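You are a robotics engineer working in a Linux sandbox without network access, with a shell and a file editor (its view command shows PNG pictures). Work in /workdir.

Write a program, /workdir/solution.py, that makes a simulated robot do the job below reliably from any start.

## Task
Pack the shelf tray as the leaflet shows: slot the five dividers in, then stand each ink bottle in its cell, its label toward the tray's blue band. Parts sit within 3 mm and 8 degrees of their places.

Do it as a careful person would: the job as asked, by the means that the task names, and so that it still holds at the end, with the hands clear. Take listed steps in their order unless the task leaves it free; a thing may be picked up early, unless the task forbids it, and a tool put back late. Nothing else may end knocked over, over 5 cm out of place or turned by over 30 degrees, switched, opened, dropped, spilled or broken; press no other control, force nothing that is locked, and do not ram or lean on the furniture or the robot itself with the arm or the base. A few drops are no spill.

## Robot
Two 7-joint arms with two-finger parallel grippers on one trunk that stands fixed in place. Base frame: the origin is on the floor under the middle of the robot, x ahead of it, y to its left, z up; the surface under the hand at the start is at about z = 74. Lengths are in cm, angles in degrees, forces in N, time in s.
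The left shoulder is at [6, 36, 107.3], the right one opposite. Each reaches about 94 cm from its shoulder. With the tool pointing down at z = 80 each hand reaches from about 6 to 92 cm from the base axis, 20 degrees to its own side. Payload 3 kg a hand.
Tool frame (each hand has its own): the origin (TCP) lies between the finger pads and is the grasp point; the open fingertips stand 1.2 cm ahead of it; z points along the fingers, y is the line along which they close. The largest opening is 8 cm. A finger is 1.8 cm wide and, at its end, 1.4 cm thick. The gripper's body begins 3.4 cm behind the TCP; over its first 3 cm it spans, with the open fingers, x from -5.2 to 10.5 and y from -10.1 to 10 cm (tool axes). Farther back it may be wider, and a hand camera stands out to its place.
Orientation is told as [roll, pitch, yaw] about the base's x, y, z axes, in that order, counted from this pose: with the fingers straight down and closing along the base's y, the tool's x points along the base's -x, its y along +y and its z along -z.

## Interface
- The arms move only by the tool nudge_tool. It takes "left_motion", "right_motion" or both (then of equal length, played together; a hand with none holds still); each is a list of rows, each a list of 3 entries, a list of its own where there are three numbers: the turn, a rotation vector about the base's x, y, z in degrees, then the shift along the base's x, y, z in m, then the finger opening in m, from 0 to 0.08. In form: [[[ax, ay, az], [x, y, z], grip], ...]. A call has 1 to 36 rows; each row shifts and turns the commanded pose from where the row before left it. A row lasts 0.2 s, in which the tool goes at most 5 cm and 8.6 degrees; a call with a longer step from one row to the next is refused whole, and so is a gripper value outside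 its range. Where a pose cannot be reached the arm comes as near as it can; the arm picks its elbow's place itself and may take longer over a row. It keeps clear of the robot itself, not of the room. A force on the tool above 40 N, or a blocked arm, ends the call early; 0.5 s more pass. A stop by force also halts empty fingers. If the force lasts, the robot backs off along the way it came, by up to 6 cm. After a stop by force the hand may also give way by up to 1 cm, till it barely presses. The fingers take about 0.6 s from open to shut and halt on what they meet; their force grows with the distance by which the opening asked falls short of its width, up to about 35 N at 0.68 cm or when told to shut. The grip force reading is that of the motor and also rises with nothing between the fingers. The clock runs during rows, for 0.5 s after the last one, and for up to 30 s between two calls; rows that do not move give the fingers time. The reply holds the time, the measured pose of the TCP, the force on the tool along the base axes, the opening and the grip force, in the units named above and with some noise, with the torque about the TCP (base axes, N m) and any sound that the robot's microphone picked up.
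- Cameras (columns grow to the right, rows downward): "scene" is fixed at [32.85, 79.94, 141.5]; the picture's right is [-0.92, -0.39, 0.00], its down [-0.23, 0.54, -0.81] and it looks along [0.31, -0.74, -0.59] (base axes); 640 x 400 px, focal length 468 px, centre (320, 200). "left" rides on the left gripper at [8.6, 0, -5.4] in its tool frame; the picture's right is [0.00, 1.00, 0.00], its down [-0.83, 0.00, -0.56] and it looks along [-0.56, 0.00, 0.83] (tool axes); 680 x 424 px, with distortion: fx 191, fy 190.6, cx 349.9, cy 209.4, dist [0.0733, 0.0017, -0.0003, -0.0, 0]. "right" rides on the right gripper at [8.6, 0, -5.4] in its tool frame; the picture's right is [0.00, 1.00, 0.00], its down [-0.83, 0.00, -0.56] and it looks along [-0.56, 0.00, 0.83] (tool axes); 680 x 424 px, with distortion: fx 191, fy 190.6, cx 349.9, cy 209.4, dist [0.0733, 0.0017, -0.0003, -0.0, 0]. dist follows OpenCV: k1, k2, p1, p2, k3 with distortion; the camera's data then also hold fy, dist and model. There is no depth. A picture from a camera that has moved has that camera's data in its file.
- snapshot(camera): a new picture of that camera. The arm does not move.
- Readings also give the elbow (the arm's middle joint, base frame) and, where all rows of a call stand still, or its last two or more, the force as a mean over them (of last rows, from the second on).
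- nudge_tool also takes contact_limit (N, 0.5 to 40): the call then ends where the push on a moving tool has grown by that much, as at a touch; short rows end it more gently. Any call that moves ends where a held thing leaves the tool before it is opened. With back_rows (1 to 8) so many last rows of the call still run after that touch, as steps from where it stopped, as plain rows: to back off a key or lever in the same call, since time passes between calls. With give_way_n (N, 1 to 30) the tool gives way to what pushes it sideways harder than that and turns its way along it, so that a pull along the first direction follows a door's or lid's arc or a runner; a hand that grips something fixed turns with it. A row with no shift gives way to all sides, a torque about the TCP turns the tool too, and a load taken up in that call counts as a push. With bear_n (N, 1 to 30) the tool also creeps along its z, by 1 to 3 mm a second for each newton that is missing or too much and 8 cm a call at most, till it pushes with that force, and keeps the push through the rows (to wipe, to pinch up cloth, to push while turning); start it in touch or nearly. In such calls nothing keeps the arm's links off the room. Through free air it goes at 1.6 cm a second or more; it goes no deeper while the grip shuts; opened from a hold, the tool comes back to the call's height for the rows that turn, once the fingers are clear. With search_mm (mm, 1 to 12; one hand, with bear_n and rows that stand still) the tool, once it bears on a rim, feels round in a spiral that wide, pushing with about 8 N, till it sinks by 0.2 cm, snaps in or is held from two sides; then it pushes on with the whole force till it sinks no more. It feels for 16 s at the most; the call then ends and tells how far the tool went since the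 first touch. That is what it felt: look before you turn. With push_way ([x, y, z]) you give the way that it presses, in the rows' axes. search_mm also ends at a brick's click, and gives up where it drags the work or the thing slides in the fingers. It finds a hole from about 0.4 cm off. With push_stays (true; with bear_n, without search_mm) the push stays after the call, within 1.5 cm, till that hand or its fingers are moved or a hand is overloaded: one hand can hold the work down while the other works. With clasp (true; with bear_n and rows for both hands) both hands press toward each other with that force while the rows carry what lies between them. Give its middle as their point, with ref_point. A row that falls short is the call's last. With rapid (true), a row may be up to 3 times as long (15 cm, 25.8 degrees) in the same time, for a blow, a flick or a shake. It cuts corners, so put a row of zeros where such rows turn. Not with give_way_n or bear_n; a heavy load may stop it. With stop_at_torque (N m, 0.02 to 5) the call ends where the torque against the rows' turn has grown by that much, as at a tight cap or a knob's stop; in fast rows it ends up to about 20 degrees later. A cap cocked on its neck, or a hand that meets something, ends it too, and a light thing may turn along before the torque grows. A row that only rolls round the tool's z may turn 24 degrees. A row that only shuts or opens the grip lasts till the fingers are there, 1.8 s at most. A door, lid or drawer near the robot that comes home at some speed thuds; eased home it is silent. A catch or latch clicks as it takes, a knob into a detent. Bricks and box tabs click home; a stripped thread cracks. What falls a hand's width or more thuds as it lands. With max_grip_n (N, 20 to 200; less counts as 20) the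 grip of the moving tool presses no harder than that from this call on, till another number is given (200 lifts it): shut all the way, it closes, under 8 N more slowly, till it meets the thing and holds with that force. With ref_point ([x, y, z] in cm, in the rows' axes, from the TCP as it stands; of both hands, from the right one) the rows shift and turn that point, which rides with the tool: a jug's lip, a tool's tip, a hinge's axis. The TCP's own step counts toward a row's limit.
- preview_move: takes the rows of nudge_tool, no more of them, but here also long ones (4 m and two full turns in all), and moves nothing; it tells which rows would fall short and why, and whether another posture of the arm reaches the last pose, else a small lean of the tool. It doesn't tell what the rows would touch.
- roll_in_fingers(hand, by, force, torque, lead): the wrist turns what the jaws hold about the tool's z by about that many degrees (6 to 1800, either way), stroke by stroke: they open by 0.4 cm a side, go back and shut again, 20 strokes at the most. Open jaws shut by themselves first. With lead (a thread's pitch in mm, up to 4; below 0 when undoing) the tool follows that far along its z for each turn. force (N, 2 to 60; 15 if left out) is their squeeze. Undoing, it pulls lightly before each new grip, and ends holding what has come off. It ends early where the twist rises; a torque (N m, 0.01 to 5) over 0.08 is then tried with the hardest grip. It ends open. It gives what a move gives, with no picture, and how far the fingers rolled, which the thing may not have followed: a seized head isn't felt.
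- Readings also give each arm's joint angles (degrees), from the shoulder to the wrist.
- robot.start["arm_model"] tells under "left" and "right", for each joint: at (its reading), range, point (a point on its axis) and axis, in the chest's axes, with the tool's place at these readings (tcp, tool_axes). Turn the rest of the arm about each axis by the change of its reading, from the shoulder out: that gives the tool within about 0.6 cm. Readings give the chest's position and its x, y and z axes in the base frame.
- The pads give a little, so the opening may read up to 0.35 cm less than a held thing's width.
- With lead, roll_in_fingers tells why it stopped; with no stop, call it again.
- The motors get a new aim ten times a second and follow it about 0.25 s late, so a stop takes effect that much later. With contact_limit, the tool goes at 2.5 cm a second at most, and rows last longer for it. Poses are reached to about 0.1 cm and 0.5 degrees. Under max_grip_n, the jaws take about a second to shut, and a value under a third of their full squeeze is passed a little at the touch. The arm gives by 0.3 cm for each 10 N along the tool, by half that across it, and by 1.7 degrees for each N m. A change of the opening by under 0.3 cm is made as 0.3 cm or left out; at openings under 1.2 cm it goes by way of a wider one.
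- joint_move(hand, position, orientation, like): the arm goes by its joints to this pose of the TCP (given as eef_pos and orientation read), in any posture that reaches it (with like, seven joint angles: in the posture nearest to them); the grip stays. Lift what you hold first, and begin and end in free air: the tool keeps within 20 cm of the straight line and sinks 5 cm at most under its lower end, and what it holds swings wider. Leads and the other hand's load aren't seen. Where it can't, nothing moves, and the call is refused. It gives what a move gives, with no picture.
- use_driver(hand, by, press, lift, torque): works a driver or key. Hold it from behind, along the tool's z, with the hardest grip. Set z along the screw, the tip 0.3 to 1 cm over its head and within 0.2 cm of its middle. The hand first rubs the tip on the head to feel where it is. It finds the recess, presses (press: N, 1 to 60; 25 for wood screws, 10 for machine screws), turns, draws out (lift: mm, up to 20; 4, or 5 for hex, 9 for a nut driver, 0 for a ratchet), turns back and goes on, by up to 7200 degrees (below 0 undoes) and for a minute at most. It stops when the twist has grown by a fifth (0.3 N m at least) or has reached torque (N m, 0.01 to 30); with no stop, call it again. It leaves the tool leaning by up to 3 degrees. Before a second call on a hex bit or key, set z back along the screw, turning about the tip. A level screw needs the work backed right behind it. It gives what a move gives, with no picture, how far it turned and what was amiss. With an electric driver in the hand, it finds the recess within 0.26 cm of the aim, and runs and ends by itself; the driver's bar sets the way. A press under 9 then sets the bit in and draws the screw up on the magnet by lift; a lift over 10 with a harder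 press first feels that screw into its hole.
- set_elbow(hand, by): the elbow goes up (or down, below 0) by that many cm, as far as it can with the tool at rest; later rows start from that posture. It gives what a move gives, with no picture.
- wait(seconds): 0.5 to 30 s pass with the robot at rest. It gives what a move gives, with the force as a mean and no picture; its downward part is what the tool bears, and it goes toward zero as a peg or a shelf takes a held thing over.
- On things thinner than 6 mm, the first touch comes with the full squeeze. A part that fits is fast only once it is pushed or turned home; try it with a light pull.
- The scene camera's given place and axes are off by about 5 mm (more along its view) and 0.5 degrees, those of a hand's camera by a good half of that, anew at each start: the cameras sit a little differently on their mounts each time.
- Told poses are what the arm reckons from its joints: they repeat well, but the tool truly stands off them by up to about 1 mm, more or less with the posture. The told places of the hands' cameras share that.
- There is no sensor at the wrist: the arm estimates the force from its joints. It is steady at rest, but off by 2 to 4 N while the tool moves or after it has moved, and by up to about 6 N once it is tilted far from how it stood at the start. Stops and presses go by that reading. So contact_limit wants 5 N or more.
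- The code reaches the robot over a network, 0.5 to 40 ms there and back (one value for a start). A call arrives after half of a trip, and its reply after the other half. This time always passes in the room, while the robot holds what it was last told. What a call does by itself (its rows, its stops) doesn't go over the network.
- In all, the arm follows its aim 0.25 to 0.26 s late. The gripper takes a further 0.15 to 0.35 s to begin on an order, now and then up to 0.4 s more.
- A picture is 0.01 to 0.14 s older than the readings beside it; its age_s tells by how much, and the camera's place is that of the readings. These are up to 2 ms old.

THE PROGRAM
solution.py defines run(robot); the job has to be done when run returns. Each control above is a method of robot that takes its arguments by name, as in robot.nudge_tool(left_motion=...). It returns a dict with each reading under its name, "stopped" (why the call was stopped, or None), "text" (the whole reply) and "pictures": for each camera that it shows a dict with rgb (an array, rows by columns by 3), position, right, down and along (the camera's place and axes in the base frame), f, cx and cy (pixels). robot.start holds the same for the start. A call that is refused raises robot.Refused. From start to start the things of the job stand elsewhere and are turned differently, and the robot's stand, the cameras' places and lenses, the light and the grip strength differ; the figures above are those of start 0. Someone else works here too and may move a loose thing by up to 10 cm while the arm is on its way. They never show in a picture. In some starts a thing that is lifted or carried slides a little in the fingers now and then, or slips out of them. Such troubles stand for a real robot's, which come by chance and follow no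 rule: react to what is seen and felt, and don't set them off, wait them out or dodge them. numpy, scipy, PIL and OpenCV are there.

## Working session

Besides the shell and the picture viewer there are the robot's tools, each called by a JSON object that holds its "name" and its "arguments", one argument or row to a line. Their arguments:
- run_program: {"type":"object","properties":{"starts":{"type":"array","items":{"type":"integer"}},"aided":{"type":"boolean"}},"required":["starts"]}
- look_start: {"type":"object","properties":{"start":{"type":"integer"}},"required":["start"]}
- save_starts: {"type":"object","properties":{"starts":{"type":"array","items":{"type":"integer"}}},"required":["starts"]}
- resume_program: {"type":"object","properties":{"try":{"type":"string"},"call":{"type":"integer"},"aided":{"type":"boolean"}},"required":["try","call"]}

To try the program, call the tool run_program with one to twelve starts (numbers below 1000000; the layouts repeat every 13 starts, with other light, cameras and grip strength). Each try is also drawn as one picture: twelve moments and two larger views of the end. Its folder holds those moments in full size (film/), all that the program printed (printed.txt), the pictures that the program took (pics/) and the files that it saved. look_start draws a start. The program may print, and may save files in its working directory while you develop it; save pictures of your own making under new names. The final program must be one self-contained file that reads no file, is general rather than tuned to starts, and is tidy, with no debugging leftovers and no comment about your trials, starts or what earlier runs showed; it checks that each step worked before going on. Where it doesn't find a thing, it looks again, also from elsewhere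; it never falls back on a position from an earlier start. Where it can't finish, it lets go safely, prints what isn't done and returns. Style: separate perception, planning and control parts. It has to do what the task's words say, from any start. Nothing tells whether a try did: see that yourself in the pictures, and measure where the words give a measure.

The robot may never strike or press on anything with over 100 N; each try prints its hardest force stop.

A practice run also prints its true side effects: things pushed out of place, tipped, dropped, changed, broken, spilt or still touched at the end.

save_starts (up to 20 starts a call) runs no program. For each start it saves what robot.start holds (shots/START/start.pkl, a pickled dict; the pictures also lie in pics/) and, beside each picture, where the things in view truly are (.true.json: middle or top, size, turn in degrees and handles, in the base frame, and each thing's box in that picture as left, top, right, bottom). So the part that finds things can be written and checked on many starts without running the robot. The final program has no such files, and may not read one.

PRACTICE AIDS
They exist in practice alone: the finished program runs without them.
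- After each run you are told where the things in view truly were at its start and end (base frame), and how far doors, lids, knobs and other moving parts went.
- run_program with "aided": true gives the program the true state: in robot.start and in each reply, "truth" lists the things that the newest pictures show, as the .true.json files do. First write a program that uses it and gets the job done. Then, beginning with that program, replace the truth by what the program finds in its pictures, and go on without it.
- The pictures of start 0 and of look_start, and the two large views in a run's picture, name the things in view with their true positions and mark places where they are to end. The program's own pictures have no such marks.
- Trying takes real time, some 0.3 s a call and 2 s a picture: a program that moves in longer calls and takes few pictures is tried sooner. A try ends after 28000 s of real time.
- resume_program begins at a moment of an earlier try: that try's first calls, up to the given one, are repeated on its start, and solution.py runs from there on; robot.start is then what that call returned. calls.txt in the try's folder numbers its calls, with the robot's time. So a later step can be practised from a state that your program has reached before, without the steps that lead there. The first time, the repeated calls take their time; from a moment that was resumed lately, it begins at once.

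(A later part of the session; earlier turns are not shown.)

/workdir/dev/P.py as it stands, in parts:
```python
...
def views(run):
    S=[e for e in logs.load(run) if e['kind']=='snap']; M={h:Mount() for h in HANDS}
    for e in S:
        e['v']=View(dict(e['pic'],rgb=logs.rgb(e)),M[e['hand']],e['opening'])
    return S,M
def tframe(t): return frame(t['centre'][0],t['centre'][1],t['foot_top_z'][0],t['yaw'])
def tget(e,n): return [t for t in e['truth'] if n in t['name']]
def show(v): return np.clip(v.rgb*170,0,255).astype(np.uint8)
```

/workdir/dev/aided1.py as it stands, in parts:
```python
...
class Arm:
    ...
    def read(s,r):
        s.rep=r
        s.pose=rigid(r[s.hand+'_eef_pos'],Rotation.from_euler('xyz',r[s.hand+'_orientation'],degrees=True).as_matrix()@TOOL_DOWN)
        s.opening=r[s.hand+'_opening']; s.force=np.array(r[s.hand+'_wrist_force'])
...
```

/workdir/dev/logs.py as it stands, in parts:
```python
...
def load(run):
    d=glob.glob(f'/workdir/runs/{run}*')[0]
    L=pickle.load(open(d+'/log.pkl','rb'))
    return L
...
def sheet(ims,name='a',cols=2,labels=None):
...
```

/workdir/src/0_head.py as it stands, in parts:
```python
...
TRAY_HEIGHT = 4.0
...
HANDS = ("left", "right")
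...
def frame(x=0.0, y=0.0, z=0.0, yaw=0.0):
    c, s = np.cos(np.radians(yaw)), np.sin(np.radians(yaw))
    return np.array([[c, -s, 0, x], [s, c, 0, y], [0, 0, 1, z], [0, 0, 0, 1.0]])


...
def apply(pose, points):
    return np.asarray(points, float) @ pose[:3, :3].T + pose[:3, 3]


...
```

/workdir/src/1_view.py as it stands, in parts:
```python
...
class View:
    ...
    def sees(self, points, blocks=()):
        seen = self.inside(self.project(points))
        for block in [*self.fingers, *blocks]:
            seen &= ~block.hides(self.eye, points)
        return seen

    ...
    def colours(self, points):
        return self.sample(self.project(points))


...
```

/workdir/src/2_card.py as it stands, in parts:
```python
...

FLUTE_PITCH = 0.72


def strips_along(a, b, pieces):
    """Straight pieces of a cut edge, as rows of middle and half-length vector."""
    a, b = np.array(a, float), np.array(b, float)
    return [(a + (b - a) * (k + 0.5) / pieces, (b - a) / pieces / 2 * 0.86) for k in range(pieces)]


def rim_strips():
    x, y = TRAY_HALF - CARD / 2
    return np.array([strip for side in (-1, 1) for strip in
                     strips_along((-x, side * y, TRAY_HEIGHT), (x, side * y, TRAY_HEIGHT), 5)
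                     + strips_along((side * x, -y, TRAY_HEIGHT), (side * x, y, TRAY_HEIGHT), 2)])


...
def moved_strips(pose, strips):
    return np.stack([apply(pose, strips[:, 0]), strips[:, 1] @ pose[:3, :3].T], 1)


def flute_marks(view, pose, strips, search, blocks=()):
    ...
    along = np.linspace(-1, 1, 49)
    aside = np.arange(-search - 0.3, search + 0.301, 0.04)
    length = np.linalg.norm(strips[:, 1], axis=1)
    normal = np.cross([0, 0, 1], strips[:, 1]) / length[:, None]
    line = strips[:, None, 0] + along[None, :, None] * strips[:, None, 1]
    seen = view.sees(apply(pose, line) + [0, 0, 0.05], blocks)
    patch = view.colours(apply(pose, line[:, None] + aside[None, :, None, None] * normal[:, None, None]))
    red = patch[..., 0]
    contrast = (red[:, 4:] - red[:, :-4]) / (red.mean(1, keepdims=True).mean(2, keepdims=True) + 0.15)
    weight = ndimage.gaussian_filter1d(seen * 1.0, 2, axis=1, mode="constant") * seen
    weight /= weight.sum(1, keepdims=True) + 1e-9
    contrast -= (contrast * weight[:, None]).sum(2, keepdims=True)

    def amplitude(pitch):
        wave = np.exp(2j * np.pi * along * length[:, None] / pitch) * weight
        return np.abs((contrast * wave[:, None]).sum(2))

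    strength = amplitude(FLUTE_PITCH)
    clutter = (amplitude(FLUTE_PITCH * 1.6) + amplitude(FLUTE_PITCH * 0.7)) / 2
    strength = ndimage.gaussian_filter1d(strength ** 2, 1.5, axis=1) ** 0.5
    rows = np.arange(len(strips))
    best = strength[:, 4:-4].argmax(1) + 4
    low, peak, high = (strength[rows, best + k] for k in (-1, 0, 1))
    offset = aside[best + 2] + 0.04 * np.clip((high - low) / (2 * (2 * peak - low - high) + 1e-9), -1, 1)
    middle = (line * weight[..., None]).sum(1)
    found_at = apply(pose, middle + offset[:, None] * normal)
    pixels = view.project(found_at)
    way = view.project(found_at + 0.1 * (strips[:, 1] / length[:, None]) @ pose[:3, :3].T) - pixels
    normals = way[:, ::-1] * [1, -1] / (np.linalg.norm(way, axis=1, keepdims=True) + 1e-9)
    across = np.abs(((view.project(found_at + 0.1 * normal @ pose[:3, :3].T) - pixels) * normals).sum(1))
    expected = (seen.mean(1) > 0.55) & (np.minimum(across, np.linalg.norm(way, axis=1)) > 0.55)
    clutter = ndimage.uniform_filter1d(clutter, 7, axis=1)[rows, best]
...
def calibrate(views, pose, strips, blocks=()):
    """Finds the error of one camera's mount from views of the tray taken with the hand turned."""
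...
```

```bash
cd /workdir && cat dev/aided1.py && cat dev/P.py dev/logs.py dev/t2.py
```

```text
def box_points(low, high, step):
    pts = grid(*(span(a, b, step) for a, b in zip(low, high)))
    return pts[(np.isclose(pts, low) | np.isclose(pts, high)).any(1)]

def hand_points(opening):
    parts=[box_points((-5.2,-10.1,-10),(3.3,10.1,-3.4),1.6)]
    cam=box_points((-2.1,-2.1,-2.5),(2.1,2.1,0),1.4)
    parts.append(cam@np.array([[0,1,0],[-.827,0,-.562],[-.562,0,.827]])+[8.6,0,-5.4])
    parts.append(box_points((-5,-5,-27),(5,5,-10),5))
    for s in (-1,1):
        f=np.vstack([box_points((-.9,0,-1),(.9,1.4,1.2),1.0),box_points((-1,.6,-3.4),(1,2.6,-2.2),1.2)])
        parts.append((f+[0,opening/2,0])*[1,s,1])
    return np.vstack(parts)

def clearance(points, solids):
    best=np.inf
    for T,hx,hy,r,top in solids:
        q=apply(inverse(T),points)
        d=np.hypot(np.maximum(np.abs(q[:,0])-hx,0),np.maximum(np.abs(q[:,1])-hy,0))-r
        best=min(best,np.maximum(d,q[:,2]-top).min())
    return best

def posture(hand,pose):
    z=pose[:3,2]; d=SHOULDER[hand]-(pose[:3,3]-WRIST_BEHIND*z); a=d@z; rad=d-a*z
    reach=np.hypot(np.linalg.norm(rad)-WRIST_ASIDE,a)
    tw=np.degrees(np.arctan2(rad@pose[:3,1],rad@pose[:3,0]))
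    lo,hi=TWIST_RANGE[hand]; mid=(lo+hi)/2
    return reach, mid+wrap(tw-mid)
def feasible(hand,pose,m=0):
    r,t=posture(hand,pose); lo,hi=TWIST_RANGE[hand]
    return r<FULL_REACH-m and lo+12<t<hi-12
def wound(hand,pose):
    d=pose[:2,3]-SHOULDER[hand][:2]; g=np.degrees(np.arctan2(d[1],d[0]))+posture(hand,pose)[1]
    return g+wrap(yaw_of(pose)-g)
def glide(hand,a,b,step=4.5,rot=8.0):
    ya,yb=wound(hand,a),wound(hand,b)
    ra,rb=frame(yaw=-ya)[:3,:3]@a[:3,:3],frame(yaw=-yb)[:3,:3]@b[:3,:3]
    rv=turn_of(rb@ra.T)
    need=max(np.linalg.norm(b[:3,3]-a[:3,3])/step,np.hypot(yb-ya,np.linalg.norm(rv))/rot)
    if need<1e-3: return [b]
    n=int(np.ceil(need))+1
    w=np.ones(n); w[0]=w[-1]=.5; s=np.cumsum(w)/w.sum()
    return [rigid(a[:3,3]+t*(b[:3,3]-a[:3,3]),frame(yaw=ya+t*(yb-ya))[:3,:3]@turn(t*rv)@ra) for t in s]

import pickle,time
LOG=[]
class Arm:
    def __init__(s,robot,hand):
        s.robot=robot; s.hand=hand; s.read(robot.start); s.aim=s.pose.copy(); s.grip=8.0
    def read(s,r):
        s.rep=r
        s.pose=rigid(r[s.hand+'_eef_pos'],Rotation.from_euler('xyz',r[s.hand+'_orientation'],degrees=True).as_matrix()@TOOL_DOWN)
        s.opening=r[s.hand+'_opening']; s.force=np.array(r[s.hand+'_wrist_force'])
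    def follow(s,poses,tag='',**kw):
        for k in range(0,len(poses),36):
            rows=[]
            for P in poses[k:k+36]:
                rows.append([turn_of(P[:3,:3]@s.aim[:3,:3].T).tolist(),((P[:3,3]-s.aim[:3,3])/100).tolist(),s.grip/100]); s.aim=P
            r=s.robot.nudge_tool(**{s.hand+'_motion':rows},**kw); s.read(r)
            d,a=gap(s.aim,s.pose)
            print(f"{r['clock']:6.1f} {s.hand[0]} {tag:10s} n{len(rows)} p{np.round(s.pose[:3,3],2)} err{np.round(s.pose[:3,3]-s.aim[:3,3],2)} a{a:.1f} F{s.force} o{s.opening} q{r[s.hand+' angles' if 0 else s.hand+'_joint angles']} post{np.round(posture(s.hand,s.pose),1)} {r['stopped'] or ''}", [v for k_,v in r.items() if 'sound' in k_ or 'hear' in k_] or '')
            LOG.append(dict(kind='move',tag=tag,hand=s.hand,rep=r))
            if r['stopped'] or d>.25 or a>1.0: s.aim=s.pose.copy()
            else: s.aim=rigid(s.aim[:3,3]+.25*(s.pose[:3,3]-s.aim[:3,3]),turn(.25*turn_of(s.pose[:3,:3]@s.aim[:3,:3].T))@s.aim[:3,:3])
            if r['stopped']:
                print(r['text'].split('clock')[0]); return r['stopped']
    def go(s,*targets,tag='',step=4.5,still=0,**kw):
        poses=[];a=s.aim
        for b in targets: poses+=glide(s.hand,a,b,step); a=b
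        return s.follow(poses+[a]*still,tag,**kw)
    def travel(s,b,z,tag=''):
        a=s.aim; z=max(z,0)
        t=[]
        if a[2,3]<z-.5: t.append(raised(a,z-a[2,3]))
        if b[2,3]<z-.5: t.append(raised(b,z-b[2,3]))
        return s.go(*t,b,tag=tag,still=1)
    def fingers(s,g,tag=''):
        s.grip=g; return s.follow([s.aim],tag)
    def snap(s,tag,**info):
        r=s.robot.snapshot(camera=s.hand); p=dict(r['pictures'][s.hand])
        p['png']=cv2.imencode('.png',p.pop('rgb'))[1]
        LOG.append(dict(kind='snap',tag=tag,hand=s.hand,pic=p,truth=r.get('truth'),pose=s.pose.copy(),opening=s.opening,**info))
        return r['truth']

class Job:
    def __init__(s,robot):
        s.robot=robot; s.arms={h:Arm(robot,h) for h in HANDS}; s.things=[]; s.upd(robot.start['truth'])
    def upd(s,truth):
        for t in truth:
            T=frame(t['centre'][0],t['centre'][1],t['foot_top_z'][0],t['yaw'])
            same=[o for o in s.things if o['name']==t['name']]
            cap={'short divider':4}.get(t['name'],2 if 'bottle' in t['name'] else 1)
            o=min(same,key=lambda o:gap(o['T'],T)[0],default=None)
            if o is None or (gap(o['T'],T)[0]>3 and len(same)<cap): s.things.append(dict(name=t['name'],T=T,tilt=t['tilt'],done=False)); continue
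            if gap(o['T'],T)[0]>.4 and not o.get('held'): print('MOVED',t,np.round(o['T'][:3,3],1))
            o['T']=T; o['tilt']=t['tilt']
    def get(s,n): return [o for o in s.things if o['name']==n]
    def solids(s,skip):
        out=[]
        for o in s.things:
            if o is skip: continue
            if 'bottle' in o['name']: out+=[(o['T'],1.9,1.9,.3,5.8),(o['T'],0,0,1.4,7.8)]
            if 'tray' in o['name']: out+=[(o['T'],12.65,5.15,0,4)]
        out.append((frame(108,0,74),14,24,0,20))
        return out
    def park(s,h):
        sg=1 if h=='left' else -1
        s.arms[h].travel(tool_frame([42,46*sg,102],0),94,'park')
    def survey(s):
        L,R=s.arms['left'],s.arms['right']
        for h in HANDS: s.upd(s.arms[h].snap('start'))
        s.park('left')
        for p,y,t in [([44,-28,100],0,-8),([62,-48,98],50,0),([76,-28,100],10,-5),([62,4,98],-50,0)]:
            R.travel(tool_frame(p,y,t),96,'survey'); s.upd(R.snap('survey'))
        s.calib('right'); s.park('right')
        for p,y,t in [([46,20,100],-15,-8),([70,36,96],0,0),([72,12,100],-50,0)]:
            L.travel(tool_frame(p,y,t),96,'survey'); s.upd(L.snap('survey'))
        s.calib('left')
    def calib(s,h):
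        A=s.arms[h]; c=s.get('shelf tray')[0]['T'][:3,3]
        d=c[:2]-SHOULDER[h][:2]; hd=np.degrees(np.arctan2(d[1],d[0]))
        for dy,z in [(-85,89),(0,88),(85,89)]:
            P=tool_frame([c[0],c[1],z],hd+dy)
            while not feasible(h,P,1): P[:2,3]-=d/np.linalg.norm(d)
            A.travel(P,88,'calib'); s.upd(A.snap('calib'))
    def divider(s,o,local,offs):
        A=s.arms['left']; tray=s.get('shelf tray')[0]; best=None
        for flip in (0,180):
          for gy in (0,180):
            for off in offs:
                G=tool_frame([off,0,3.6],gy); a=o['T']@G; b=tray['T']@local@frame(yaw=flip)@G
                if not(feasible('left',a) and feasible('left',b)): continue
                sol=[x for x in s.solids(o) if x[1]!=12.65]
                c=min(clearance(apply(P,hand_points(2.4)),sol) for P in (a,b))
                cost=abs(posture('left',a)[1])/100+abs(posture('left',b)[1])/100+max(0,1.5-c)*3+max(0,posture('left',b)[0]-66)*.3+abs(off)*.05
                if best is None or cost<best[0]: best=(cost,flip,gy,off,c)
        print('divider',best)
        if best is None: return
        _,flip,gy,off,c=best; G=tool_frame([off,0,3.6],gy)
        A.grip=3.0; A.travel(raised(o['T']@G,8),87,'hover'); s.upd(A.snap('div_hover',G=G,name=o['name']))
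        A.go(o['T']@G,tag='down',step=3,still=1)
        A.fingers(0,'shut'); s.upd(A.snap('div_shut',G=G,name=o['name']))
        o['held']=True; G=inverse(o['T'])@A.pose; G=tool_frame([G[0,3],0,G[2,3]],gy)
        B=tray['T']@local@frame(yaw=flip)
        if A.go(raised(A.aim,4),tag='lift',step=2): return s.lost(A)
        if A.travel(raised(B@G,5),87,'carry'): return s.lost(A)
        o['T']=A.pose@inverse(G); s.upd(A.snap('div_over',G=G,name=o['name'])); print('inhand',np.round((inverse(A.pose@inverse(G))@o['T'])[:3,3],2),o['tilt'])
        B=tray['T']@local@frame(yaw=flip)
        A.go(raised(B@G,4.2),tag='align',still=1)
        A.go(B@G,tag='insert',step=.5,contact_limit=8)
        A.fingers(2.0,'open'); o['T']=B
        A.go(raised(A.aim,8),tag='up',step=3,still=1); s.upd(A.snap('div_done')); o['held']=False
        print('RESULT',o['name'],np.round((inverse(B)@o['T'])[:3,3],2),round(wrap(yaw_of(o['T'])-yaw_of(B)),1),o['tilt'],'tray',tray['T'][:2,3],yaw_of(tray['T'])); o['done']=True
    def lost(s,A):
        print('LOST'); s.upd(A.snap('lost')); A.robot.wait(seconds=1); t=A.snap('lost'); s.upd(t); print('AFTER',[(x['name'],x['centre'],x['yaw'],x['tilt']) for x in t if x['tilt']>2])
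        A.grip=5; A.go(raised(A.aim,6),tag='lostup',still=1); s.upd(A.snap('lost'))
    def plan(s,o,B,hands=HANDS):
        best=None; sol=s.solids(o)
        for h in hands:
          for tilt in (0,10,-10,20,-20,30,-30,40,-40):
            for gy in range(0,360,15):
                G=tool_frame([0,0,7.25+abs(tilt)*.005],gy,tilt); a=o['T']@G; b=B@G
                if not(feasible(h,a) and feasible(h,b)): continue
                cost=abs(tilt)*.08+sum(abs(posture(h,P)[1])/150+max(0,posture(h,P)[0]-66)*.2 for P in (a,b))+(h!=s.cur)*.5+(gy%90!=0)*.3
                if best is not None and cost>best[0]: continue
                c=min(clearance(apply(P,hand_points(g)),sol) for P,g in ((a,5),(b,3.4)))
                if c<.3: continue
                cost+=max(0,1-c)*2
                if best is None or cost<best[0]: best=(cost,h,tilt,gy,c,G)
        return best
    def bottle(s,o,local):
        tray=s.get('shelf tray')[0]
        best=s.plan(o,tray['T']@local)
        if best is None:
            spots=[frame(x,y,74,0) for x in range(48,72,3) for y in range(-36,24,3)]
            sol=s.solids(o); spots.sort(key=lambda T:-min(9,clearance(T[:3,3][None]+[0,0,1],sol))+.05*np.linalg.norm(T[:2,3]-[58,-10]))
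            for yaw in (0,90,180,270):
                S=spots[0]@frame(yaw=yaw_of(o['T'])+yaw); b=s.plan(o,S)
                if b and s.plan(dict(T=S),tray['T']@local): break
            else: print('NO PLAN'); return
            print('stage'); s.carry(o,b,lambda:S); best=s.plan(o,tray['T']@local)
        if best is not None and o['tilt']<5: s.carry(o,best,lambda:tray['T']@local)
        o['done']=True
    def carry(s,o,best,target):
        _,h,tilt,gy,c,G=best; print('bottle',o['name'],best[:5])
        if h!=s.cur: s.park(s.cur); s.cur=h
        A=s.arms[h]; info=dict(G=G,name=o['name'])
        A.grip=5.0; A.travel(raised(o['T']@G,8),88,'hover'); s.upd(A.snap('bot_hover',**info))
        for k in range(3):
            if gap(raised(o['T']@G,8),A.pose)[0]<.5: break
            A.go(raised(o['T']@G,8),tag='rehover',still=3); s.upd(A.snap('bot_hover',**info))
        A.go(raised(o['T']@G,4),o['T']@G,tag='down',step=3,still=1)
        A.fingers(0,'shut'); s.upd(A.snap('bot_shut',**info))
        o['held']=True; G=inverse(o['T'])@A.pose; info['G']=G
        if A.travel(raised(target()@G,9),91,'carry'): return s.lost(A)
        B=target()
        A.go(raised(B@G,8.5),raised(B@G,4.8),tag='align',step=2,still=1)
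        o['T']=A.pose@inverse(G); s.upd(A.snap('bot_low',**info)); print('inhand',np.round((inverse(A.pose@inverse(G))@o['T'])[:3,3],2),o['tilt'],round(wrap(yaw_of(o['T'])-yaw_of(A.pose@inverse(G))),1))
        A.go(raised(B@G,.05),tag='insert',step=.5,contact_limit=8)
        A.fingers(3.6,'open'); o['T']=B
        A.go(raised(A.aim,9),tag='up',step=3,still=1); s.upd(A.snap('bot_done')); o['held']=False
        tray=s.get('shelf tray')[0]
        print('RESULT',o['name'],np.round((inverse(B)@o['T'])[:3,3],2),round(wrap(yaw_of(o['T'])-yaw_of(B)),1),o['tilt'],'tray',tray['T'][:2,3],yaw_of(tray['T']))
    def run(s):
        s.survey(); s.cur='left'
        s.divider(s.get('long divider')[0],frame(z=.4),(0,-5,5))
        for o,x in zip(s.get('short divider'),SLOTS_X): s.divider(o,frame(x,0,.4,90),(-1.8,1.8))
        for y in ROWS_Y:
            for c,x in zip(COLOURS,COLUMNS_X):
                o=min((o for o in s.get(c+' ink bottle') if not o['done']),key=lambda o:o['T'][0,3])
                s.bottle(o,frame(x,y,.4))
        s.calib(s.cur); s.park(s.cur)

def run(robot):
    np.set_printoptions(suppress=True,linewidth=200)
    try: Job(robot).run()
    except StopIteration: pass
    finally: pickle.dump(LOG,open('log.pkl','wb'))
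    print('.'*10+'\n'+' '*3000)
import glob
exec(''.join(open(f).read() for f in sorted(glob.glob('/workdir/src/[0-4]*.py'))))
import logs
np.set_printoptions(suppress=True,linewidth=200,precision=3)
def views(run):
    S=[e for e in logs.load(run) if e['kind']=='snap']; M={h:Mount() for h in HANDS}
    for e in S:
        e['v']=View(dict(e['pic'],rgb=logs.rgb(e)),M[e['hand']],e['opening'])
    return S,M
def tframe(t): return frame(t['centre'][0],t['centre'][1],t['foot_top_z'][0],t['yaw'])
def tget(e,n): return [t for t in e['truth'] if n in t['name']]
def show(v): return np.clip(v.rgb*170,0,255).astype(np.uint8)
import pickle, cv2, numpy as np, glob
from PIL import Image
def load(run):
    d=glob.glob(f'/workdir/runs/{run}*')[0]
    L=pickle.load(open(d+'/log.pkl','rb'))
    return L
def rgb(e): return cv2.imdecode(e['pic']['png'],1)
def sheet(ims,name='a',cols=2,labels=None):
    ims=[np.ascontiguousarray(i) for i in ims]
    h=max(i.shape[0] for i in ims); w=max(i.shape[1] for i in ims)
    W=np.zeros((h*((len(ims)+cols-1)//cols),w*cols,3),np.uint8)
    for j,i in enumerate(ims):
        if labels: cv2.putText(i,str(labels[j]),(4,14),0,.5,(255,255,0),1)
        W[j//cols*h:j//cols*h+i.shape[0],j%cols*w:j%cols*w+i.shape[1]]=i
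    Image.fromarray(W).save(f'/workdir/v/{name}.png')
from P import *
import P,sys
for run in ['005','006_start3','006_start4','006_start8','006_start12']:
    S,M=views(run)
    T=tframe(tget(S[0],'tray')[0])
    for h in HANDS:
        V=[e['v'] for e in S[:16] if e['tag']=='calib' and e['hand']==h]
        p,r,d=calibrate(V,T,rim_strips())
        E=M[h].error
        print(run,h,len(r),'rms %.2f'%np.sqrt(np.mean(r**2)),'max %.1f'%abs(r).max(),'tray',(inverse(T)@p)[:2,3],'%.2f'%wrap(yaw_of(p)-yaw_of(T)),'mount',E[:3,3],turn_of(E),'sd',d)
        for v in V:
            q,f,dd=fit_strips([v],p,rim_strips()); print('      ',(inverse(p)@q)[:2,3],'%.2f %.2f'%(wrap(yaw_of(p)-yaw_of(q)),f),dd)
```

```bash
cd /workdir/dev && python -c "
from P import *
S,M=views('006_start4')
print([(i,e['tag'],e['hand']) for i,e in enumerate(S[:24])])
logs.sheet([show(e['v']) for e in [S[i] for i in (2,3,4,7,10,13)]],'a',2,[2,3,4,7,10,13])
"
```

```text
[(0, 'start', 'left'), (1, 'start', 'right'), (2, 'survey', 'right'), (3, 'survey', 'right'), (4, 'survey', 'right'), (5, 'survey', 'right'), (6, 'calib', 'right'), (7, 'calib', 'right'), (8, 'calib', 'right'), (9, 'survey', 'left'), (10, 'survey', 'left'), (11, 'survey', 'left'), (12, 'calib', 'left'), (13, 'calib', 'left'), (14, 'calib', 'left'), (15, 'div_hover', 'left'), (16, 'div_shut', 'left'), (17, 'div_over', 'left'), (18, 'div_done', 'left'), (19, 'div_hover', 'left'), (20, 'div_shut', 'left'), (21, 'div_over', 'left'), (22, 'div_done', 'left'), (23, 'div_hover', 'left')]
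```

View /workdir/v/a.png

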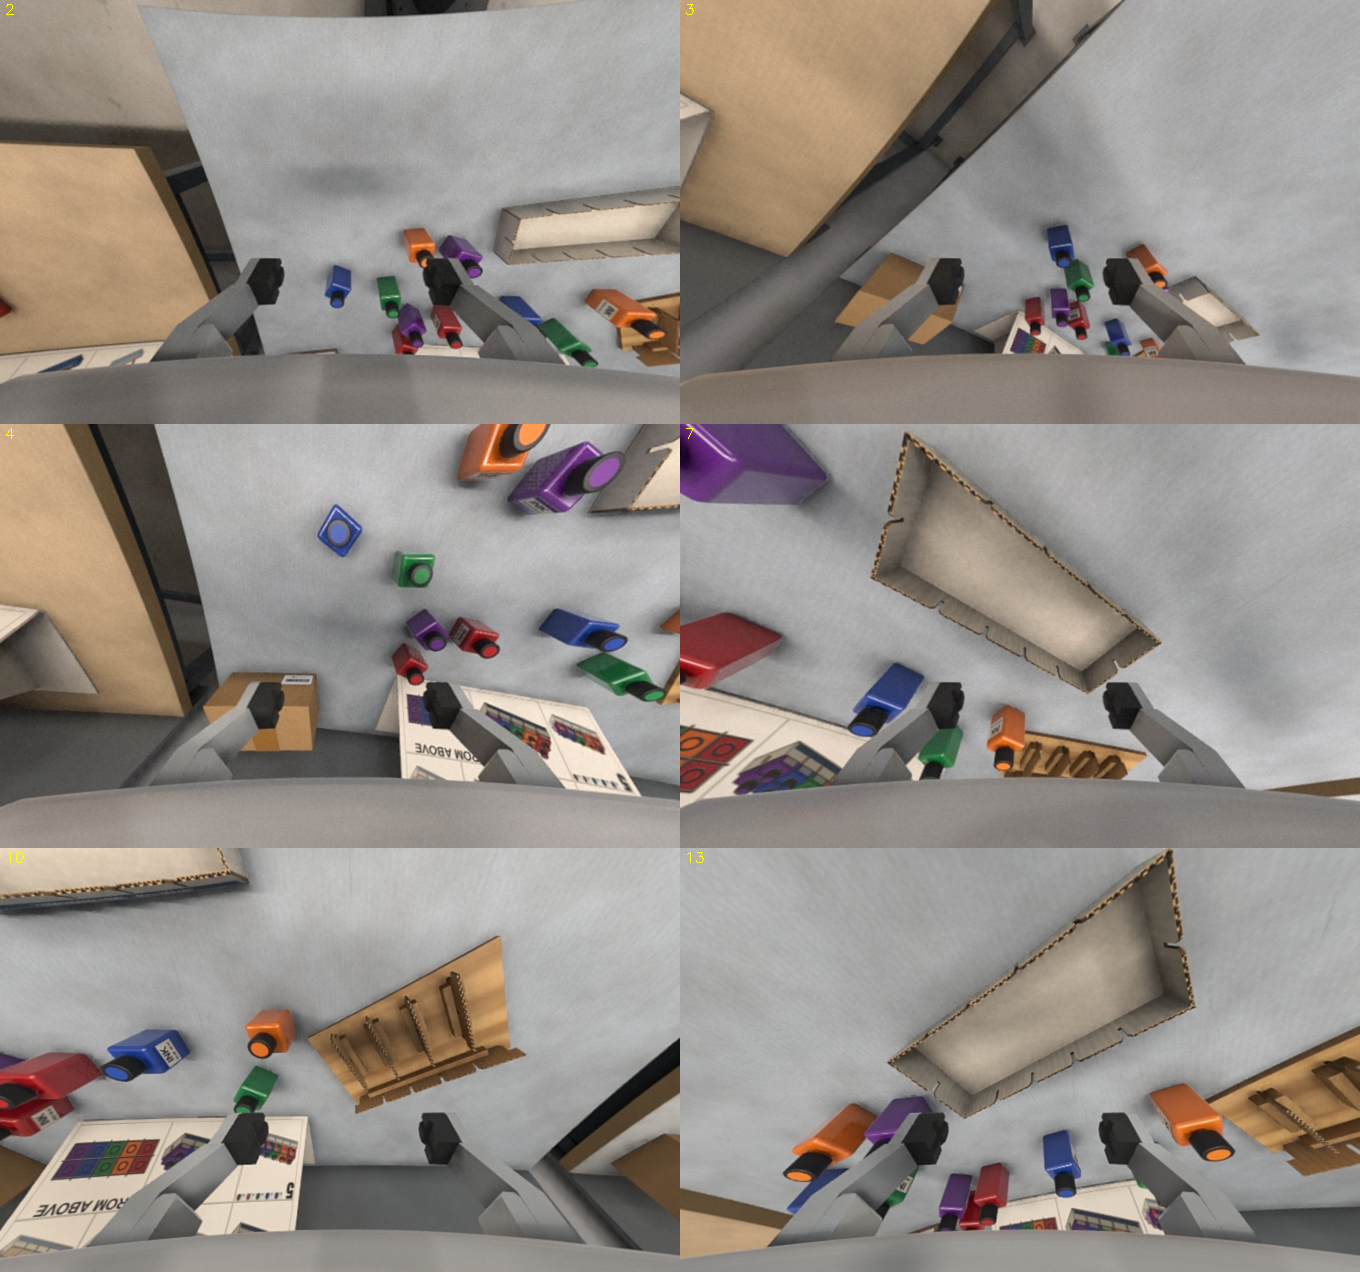

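```bash
cd /workdir && python - <<'E'
import re
s=open('src/2_card.py').read()
s=s.replace("""    contrast = (red[:, 4:] - red[:, :-4]) / (red.mean(1, keepdims=True).mean(2, keepdims=True) + 0.15)
""","""    contrast = red / (red.mean((1, 2), keepdims=True) + 0.15)
""")
s=s.replace("strength = ndimage.gaussian_filter1d(strength ** 2, 1.5, axis=1) ** 0.5","strength = ndimage.gaussian_filter1d(strength, 2.0, axis=1)")
s=s.replace("best = strength[:, 4:-4].argmax(1) + 4","best = strength[:, 6:-6].argmax(1) + 6")
s=s.replace("offset = aside[best + 2] +","offset = aside[best] +")
open('src/2_card.py','w').write(s)
E
cd dev && python t2.py | cut -c1-200
```

```text
005 left 39 rms 0.64 max 2.0 tray [-0.141 -0.045] -0.32 mount [ 0.106  0.    -0.435] [-0.106  0.021 -0.007] sd [0.058 0.039 0.013 0.105 0.186 0.253]
       [0.009 0.003] 0.01 1.00 [0.013 0.011 0.089]
       [-0.003 -0.011] 0.06 0.93 [0.014 0.01  0.083]
       [-0.006  0.005] -0.06 0.86 [0.015 0.011 0.084]
005 right 33 rms 0.77 max 2.3 tray [-0.293 -0.153] 0.17 mount [ 0.182  0.199 -0.043] [-0.147  0.268  0.147] sd [0.059 0.04  0.015 0.111 0.193 0.255]
       [ 0.001 -0.01 ] 0.11 0.77 [0.02  0.014 0.124]
       [-0.005 -0.   ] -0.08 1.00 [0.015 0.01  0.081]
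       [0.009 0.001] 0.07 0.77 [0.019 0.012 0.095]
006_start3 left 40 rms 0.40 max 1.2 tray [-0.115 -0.1  ] -0.04 mount [-0.044  0.082  0.119] [-0.11   0.134  0.096] sd [0.056 0.035 0.012 0.094 0.188 0.251]
       [ 0.009 -0.002] 0.07 1.00 [0.017 0.011 0.084]
       [-0.004 -0.003] -0.01 1.00 [0.015 0.01  0.077]
       [0.001 0.   ] -0.05 1.00 [0.018 0.011 0.087]
006_start3 right 36 rms 0.36 max 1.1 tray [-0.055 -0.049] -0.09 mount [0.216 0.094 0.05 ] [-0.063  0.22   0.109] sd [0.056 0.04  0.014 0.102 0.188 0.252]
       [ 0.    -0.003] 0.02 1.00 [0.018 0.011 0.092]
       [-0.004  0.   ] -0.07 0.92 [0.017 0.013 0.095]
       [0.008 0.002] 0.05 0.92 [0.019 0.011 0.087]
006_start4 left 38 rms 0.28 max 0.7 tray [-0.007 -0.1  ] -0.22 mount [0.298 0.112 0.177] [-0.381  0.165  0.053] sd [0.054 0.036 0.012 0.098 0.186 0.252]
       [0.006 0.001] -0.03 0.92 [0.018 0.011 0.095]
       [ 0.002 -0.004] -0.00 0.93 [0.014 0.01  0.076]
       [-0.006  0.   ] 0.02 1.00 [0.017 0.01  0.083]
006_start4 right 33 rms 0.40 max 1.2 tray [-0.044 -0.013] -0.15 mount [-0.097  0.28  -0.652] [-0.134 -0.167 -0.092] sd [0.06  0.041 0.014 0.109 0.191 0.255]
       [-0.001  0.007] 0.03 0.71 [0.014 0.012 0.099]
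       [ 0.013 -0.004] -0.03 1.00 [0.015 0.011 0.083]
       [-0.026 -0.004] 0.06 0.85 [0.02  0.012 0.1  ]
006_start8 left 38 rms 0.36 max 0.9 tray [-0.122 -0.081] -0.24 mount [-0.124  0.232 -0.125] [-0.275  0.042  0.05 ] sd [0.056 0.038 0.013 0.103 0.189 0.252]
       [0.003 0.003] -0.02 1.00 [0.013 0.011 0.084]
       [ 0.001 -0.005] -0.04 0.86 [0.014 0.01  0.08 ]
       [-0.004  0.004] 0.06 0.92 [0.019 0.011 0.094]
006_start8 right 36 rms 0.41 max 1.4 tray [-0.055 -0.084] -0.32 mount [-0.094  0.252 -0.315] [-0.441 -0.205 -0.121] sd [0.059 0.042 0.015 0.122 0.186 0.253]
       [-0.004 -0.002] -0.09 0.93 [0.018 0.011 0.084]
       [0.017 0.003] 0.05 0.73 [0.057 0.012 0.106]
       [ 0.001 -0.002] 0.06 1.00 [0.017 0.01  0.082]
006_start12 left 35 rms 0.44 max 1.1 tray [-0.037 -0.004] -0.21 mount [ 0.081  0.017 -0.544] [-0.28  -0.133 -0.113] sd [0.058 0.043 0.014 0.125 0.184 0.251]
       [ 0.002 -0.007] -0.09 0.86 [0.016 0.011 0.085]
       [-0.013  0.006] 0.06 0.83 [0.018 0.011 0.095]
       [ 0.011 -0.001] 0.04 0.93 [0.017 0.011 0.087]
006_start12 right 37 rms 0.29 max 0.6 tray [-0.098 -0.037] -0.48 mount [0.119 0.045 0.21 ] [-0.123  0.238  0.136] sd [0.059 0.032 0.014 0.085 0.197 0.255]
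       [0.006 0.001] 0.01 0.92 [0.017 0.011 0.082]
       [-0.002 -0.003] -0.03 0.93 [0.016 0.01  0.082]
       [-0.017  0.   ] 0.02 1.00 [0.048 0.01  0.08 ]
```

```bash
cd /workdir/dev && cat > t4.py <<'E'
from P import *
import pickle
strips=rim_strips()
along=np.linspace(-1,1,97); aside=np.arange(-.6,.601,.02)
prof={k:[] for k in range(4)}; pit=[]
wall=[0]*5+[1]*2+[2]*5+[3]*2
cal={}
ims=[]
for run in ['005','006_start3','006_start4','006_start8','006_start12']:
    S,M=views(run)
    T=tframe(tget(S[0],'tray')[0])
    for h in HANDS:
        V=[e['v'] for e in S[:16] if e['tag']=='calib' and e['hand']==h]
        p,r,d=calibrate(V,T,strips); cal[run,h]=M[h].error.copy()
        for v in V:
            length=np.linalg.norm(strips[:,1],axis=1); normal=np.cross([0,0,1],strips[:,1])/length[:,None]
            line=strips[:,None,0]+along[None,:,None]*strips[:,None,1]
            seen=v.sees(apply(p,line)+[0,0,.05]).all(1)
            patch=v.colours(apply(p,line[:,None]+aside[None,:,None,None]*normal[:,None,None]))
            dist=np.linalg.norm(apply(p,strips[:,0])-v.eye,axis=1)
            for k in np.flatnonzero(seen&(dist<16)):
                c=patch[k,...,0]-patch[k,...,0].mean(1,keepdims=True)
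                amp=np.abs((c*np.exp(2j*np.pi*along*length[k]/FLUTE_PITCH)).mean(1))
                prof[wall[k]].append((amp,(patch[k,...,0]-patch[k,...,2]).mean(1),patch[k,...,2].mean(1)))
                ps=np.linspace(.6,.9,61); pit.append(ps[np.argmax([abs((c[30]*np.exp(2j*np.pi*along*length[k]/q)).mean()) for q in ps])])
                if dist[k]<13.5 and len(ims)<40: ims.append((wall[k],cv2.resize(np.clip(patch[k]*170,0,255).astype(np.uint8),(330,100))))
pickle.dump(cal,open('cal.pkl','wb'))
print(np.median(pit),np.std(pit))
for k in range(4):
    a=np.mean(prof[k],0); print(k,len(prof[k]),'normal',np.cross([0,0,1],strips[wall.index(k),1]))
    print(' amp',np.round(a[0,::3]*100).astype(int)); print(' r-b',np.round(a[1,::3]*100).astype(int)); print(' blu',np.round(a[2,::3]*100).astype(int))
ims.sort(key=lambda x:x[0])
logs.sheet([i for _,i in ims],'a',4,[k for k,_ in ims])
E
python t4.py
```

```text
0.765 0.007559289460184551
0 5 normal [0.   2.15 0.  ]
 amp [ 0  0  1  1  1  1  2  2  2  5 10  6  1  1  1  0  0  0  0  0  0]
 r-b [ 0 -1 -2 -3 -2  1  4  8 11 15 19 23 26 27 25 22 18 17 17 17 17]
 blu [69 66 63 58 60 63 70 73 72 60 40 30 35 51 59 59 60 62 63 64 65]
1 0 normal [-2.15  0.    0.  ]
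numpy/_core/fromnumeric.py:3860: RuntimeWarning: Mean of empty slice.
  return _methods._mean(a, axis=axis, dtype=dtype,
numpy/_core/_methods.py:144: RuntimeWarning: invalid value encountered in scalar divide
  ret = ret.dtype.type(ret / rcount)
Traceback (most recent call last):
  File "/workdir/dev/t4.py", line 31, in <module>
    print(' amp',np.round(a[0,::3]*100).astype(int)); print(' r-b',np.round(a[1,::3]*100).astype(int)); print(' blu',np.round(a[2,::3]*100).astype(int))
                          ~^^^^^^^
IndexError: invalid index to scalar variable.
```

View /workdir/v/a.png

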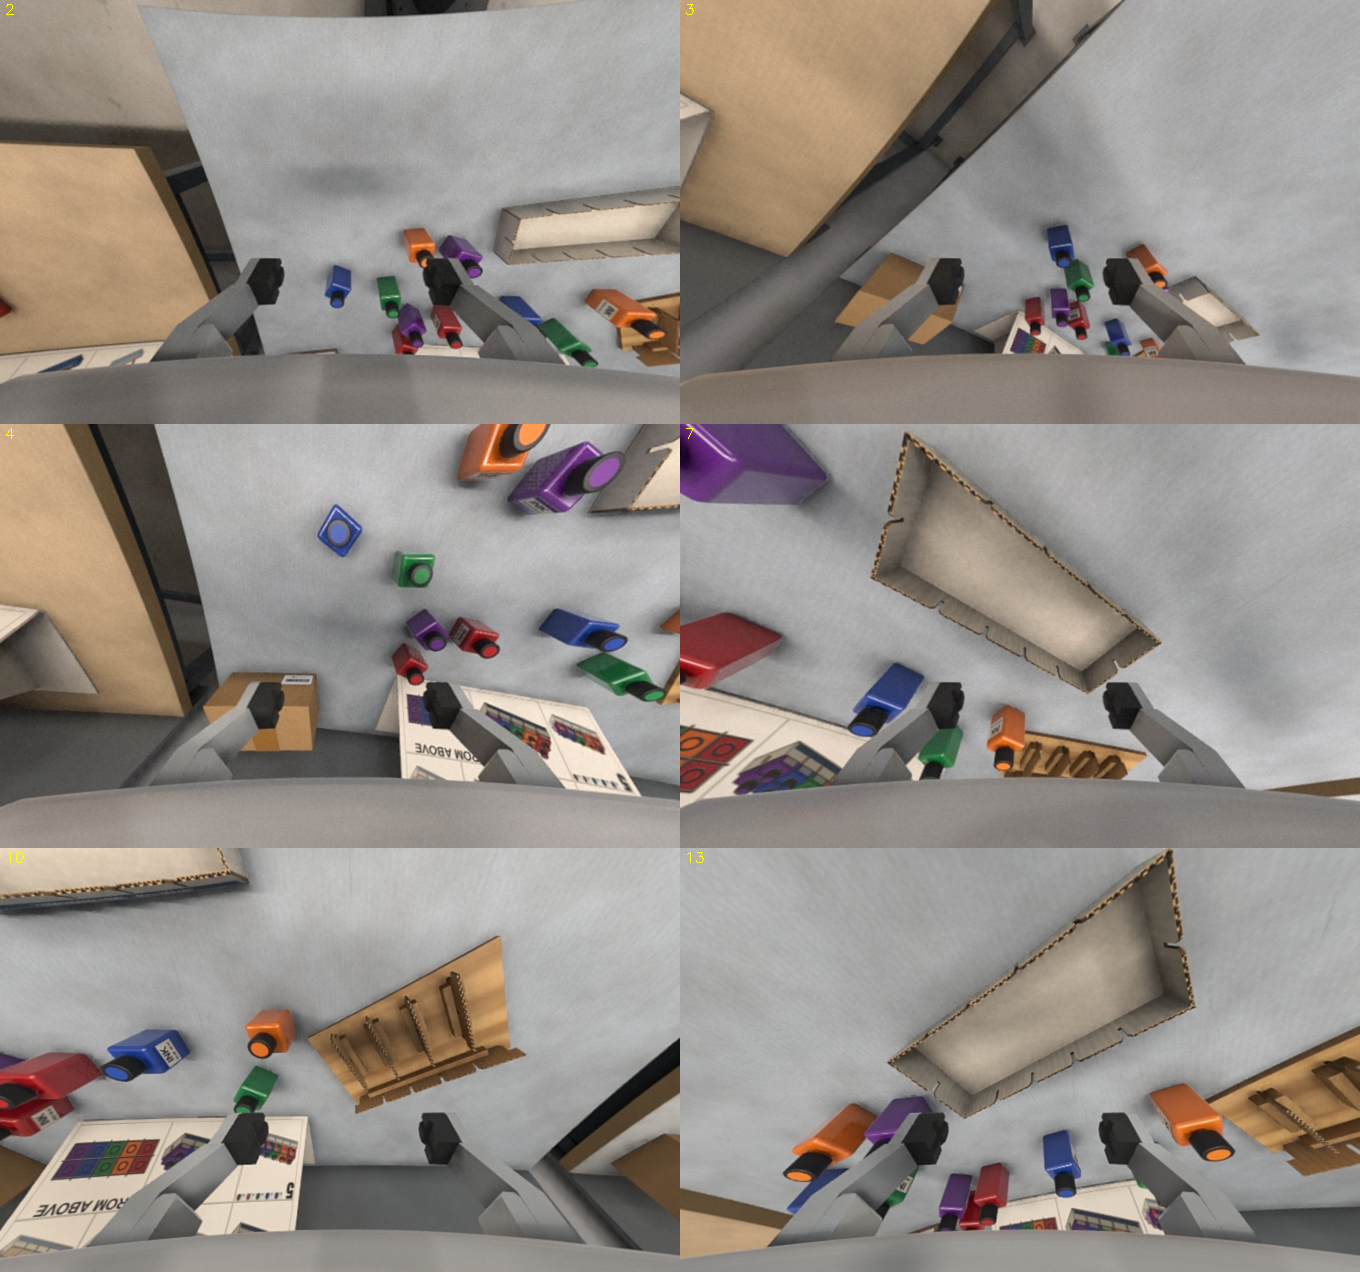

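```bash
cd /workdir/dev && sed -i 's/dist<16/dist<21/; s/dist\[k\]<13.5/dist[k]<17.5/' t4.py && python t4.py
```

```text
0.77 0.030825111516424412
0 87 normal [0.   2.15 0.  ]
 amp [0 0 0 1 1 1 1 1 2 5 7 5 1 1 1 1 1 1 1 1 1]
 r-b [ 0  0  0  0  1  2  3  5  8 12 16 20 23 24 23 20 17 16 15 14 14]
 blu [78 77 75 74 74 75 76 75 71 60 45 36 38 49 55 55 55 56 56 57 57]
1 14 normal [-2.15  0.    0.  ]
 amp [ 1  1  1  1  1  1  1  3  3  6 13  8  1  0  0  0  0  0  0  0  0]
 r-b [11 12 12 12 13 17 23 28 28 25 20 13  5  2  1  1  1  1  1  1  1]
 blu [48 49 50 50 50 50 52 50 36 34 43 66 85 89 89 89 90 90 90 91 91]
2 82 normal [0.   2.15 0.  ]
 amp [1 1 1 1 1 1 1 1 2 5 8 5 1 1 1 1 1 1 0 0 0]
 r-b [15 15 15 15 15 15 15 16 17 19 21 22 22 21 18 12  8  5  3  3  2]
 blu [63 63 63 63 63 63 62 62 59 52 42 36 40 53 64 67 69 70 71 72 73]
3 17 normal [-2.15  0.    0.  ]
 amp [ 0  0  0  0  0  0  1  3  3  7 14  9  1  1  1  1  1  1  1  1  1]
 r-b [ 1  1  1  1  1  5 14 24 26 25 24 20 15 13 12 12 11 11 11 11 11]
 blu [90 89 89 89 89 87 78 56 36 34 38 42 43 44 44 43 42 42 41 40 39]
```

View /workdir/v/a.png

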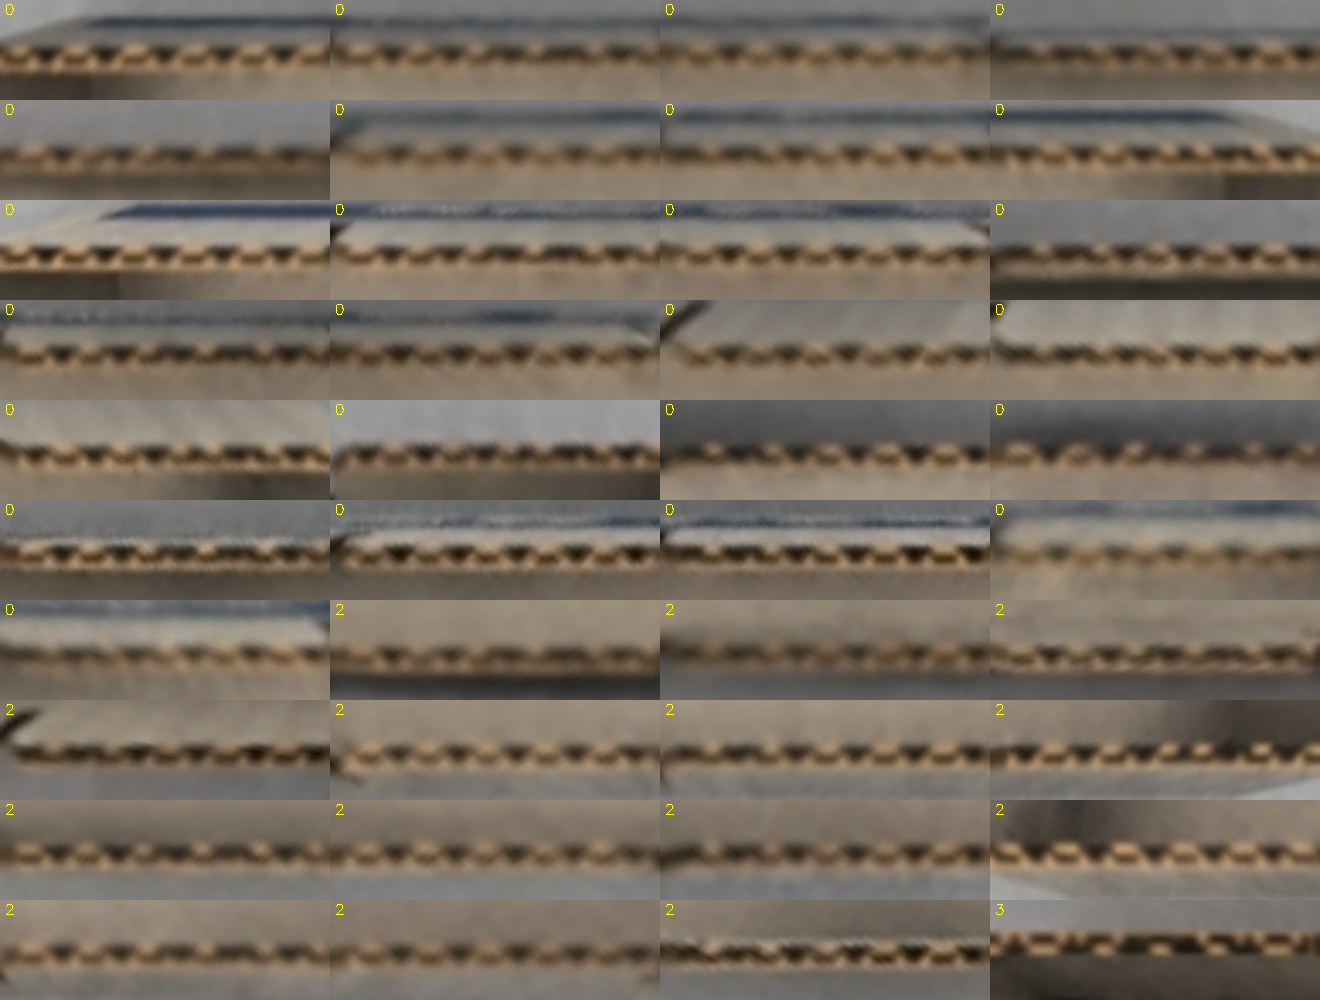

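```bash
cd /workdir && python - <<'E'
s=open('src/2_card.py').read()
s=s.replace("FLUTE_PITCH = 0.72\n","FLUTE_PITCH = 0.765\nFLUTES_ASIDE = (-0.08, -0.075)      # the pattern on the tray's rim lies off the middle of the card\n")
s=s.replace("""    return np.array([strip for side in (-1, 1) for strip in
                     strips_along((-x, side * y, TRAY_HEIGHT), (x, side * y, TRAY_HEIGHT), 5)
                     + strips_along((side * x, -y, TRAY_HEIGHT), (side * x, y, TRAY_HEIGHT), 2)])
""","""    strips = [strip for side in (-1, 1) for strip in strips_along((-x, side * y, 0), (x, side * y, 0), 5)
              + strips_along((side * x, -y, 0), (side * x, y, 0), 2)]
    return moved_strips(frame(*FLUTES_ASIDE, TRAY_HEIGHT), np.array(strips))
""")
open('src/2_card.py','w').write(s)
E
cd dev && python t2.py | grep -v '^   ' | cut -c1-130; sed -i 's/^print(np.median/import sys; sys.exit()\nprint(np.median/' t4.py; python t4.py
cat >> P.py <<'E'
import pickle,os
_views=views
def views(run):
    S,M=_views(run)
    if os.path.exists('/workdir/dev/cal.pkl'):
        c=pickle.load(open('/workdir/dev/cal.pkl','rb'))
        for h in HANDS:
            if (run,h) in c: M[h].error=c[run,h]
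    return S,M
E
python -c "
from P import *
S,M=views('006_start8')
I=[i for i,e in enumerate(S) if e['tag']=='bot_hover']
print(I)
J=[I[0],I[0]+1,I[0]+2,I[0]+3,I[-2],I[-2]+1,I[-2]+2,I[-2]+3]
logs.sheet([show(S[i]['v']) for i in J],'a',2,[S[i]['tag'] for i in J])
"
```

```text
005 left 37 rms 0.71 max 2.2 tray [-0.063  0.026] -0.33 mount [ 0.099  0.01  -0.432] [-0.072  0.035  0.001] sd [0.057 0.037 0.012 
005 right 35 rms 0.80 max 1.9 tray [-0.209 -0.082] 0.19 mount [ 0.192  0.221 -0.043] [-0.076  0.239  0.123] sd [0.059 0.043 0.013 
006_start3 left 36 rms 0.73 max 3.7 tray [-0.033 -0.028] -0.05 mount [-0.019  0.078  0.114] [-0.133  0.069  0.047] sd [0.056 0.034
006_start3 right 34 rms 0.51 max 1.9 tray [0.028 0.023] -0.12 mount [0.24  0.125 0.05 ] [-0.001  0.152  0.06 ] sd [0.056 0.043 0.0
006_start4 left 36 rms 0.35 max 0.9 tray [ 0.072 -0.026] -0.21 mount [0.295 0.12  0.174] [-0.363  0.172  0.059] sd [0.055 0.041 0.
006_start4 right 34 rms 0.46 max 1.3 tray [0.035 0.064] -0.13 mount [-0.098  0.271 -0.654] [-0.155 -0.163 -0.088] sd [0.058 0.038 
006_start8 left 36 rms 0.42 max 0.8 tray [-0.04  -0.008] -0.26 mount [-0.103  0.243 -0.125] [-0.259 -0.011  0.01 ] sd [0.056 0.041
006_start8 right 36 rms 0.42 max 1.1 tray [ 0.022 -0.009] -0.31 mount [-0.101  0.256 -0.316] [-0.438 -0.187 -0.107] sd [0.058 0.04
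006_start12 left 36 rms 0.43 max 1.1 tray [0.043 0.069] -0.19 mount [ 0.096  0.026 -0.549] [-0.273 -0.163 -0.135] sd [0.058 0.047 
006_start12 right 34 rms 0.27 max 0.6 tray [-0.02   0.036] -0.47 mount [0.104 0.04  0.209] [-0.145  0.27   0.16 ] sd [0.059 0.031 
[35, 39, 43, 47, 51, 55, 59, 63, 67, 71, 75, 79]
```

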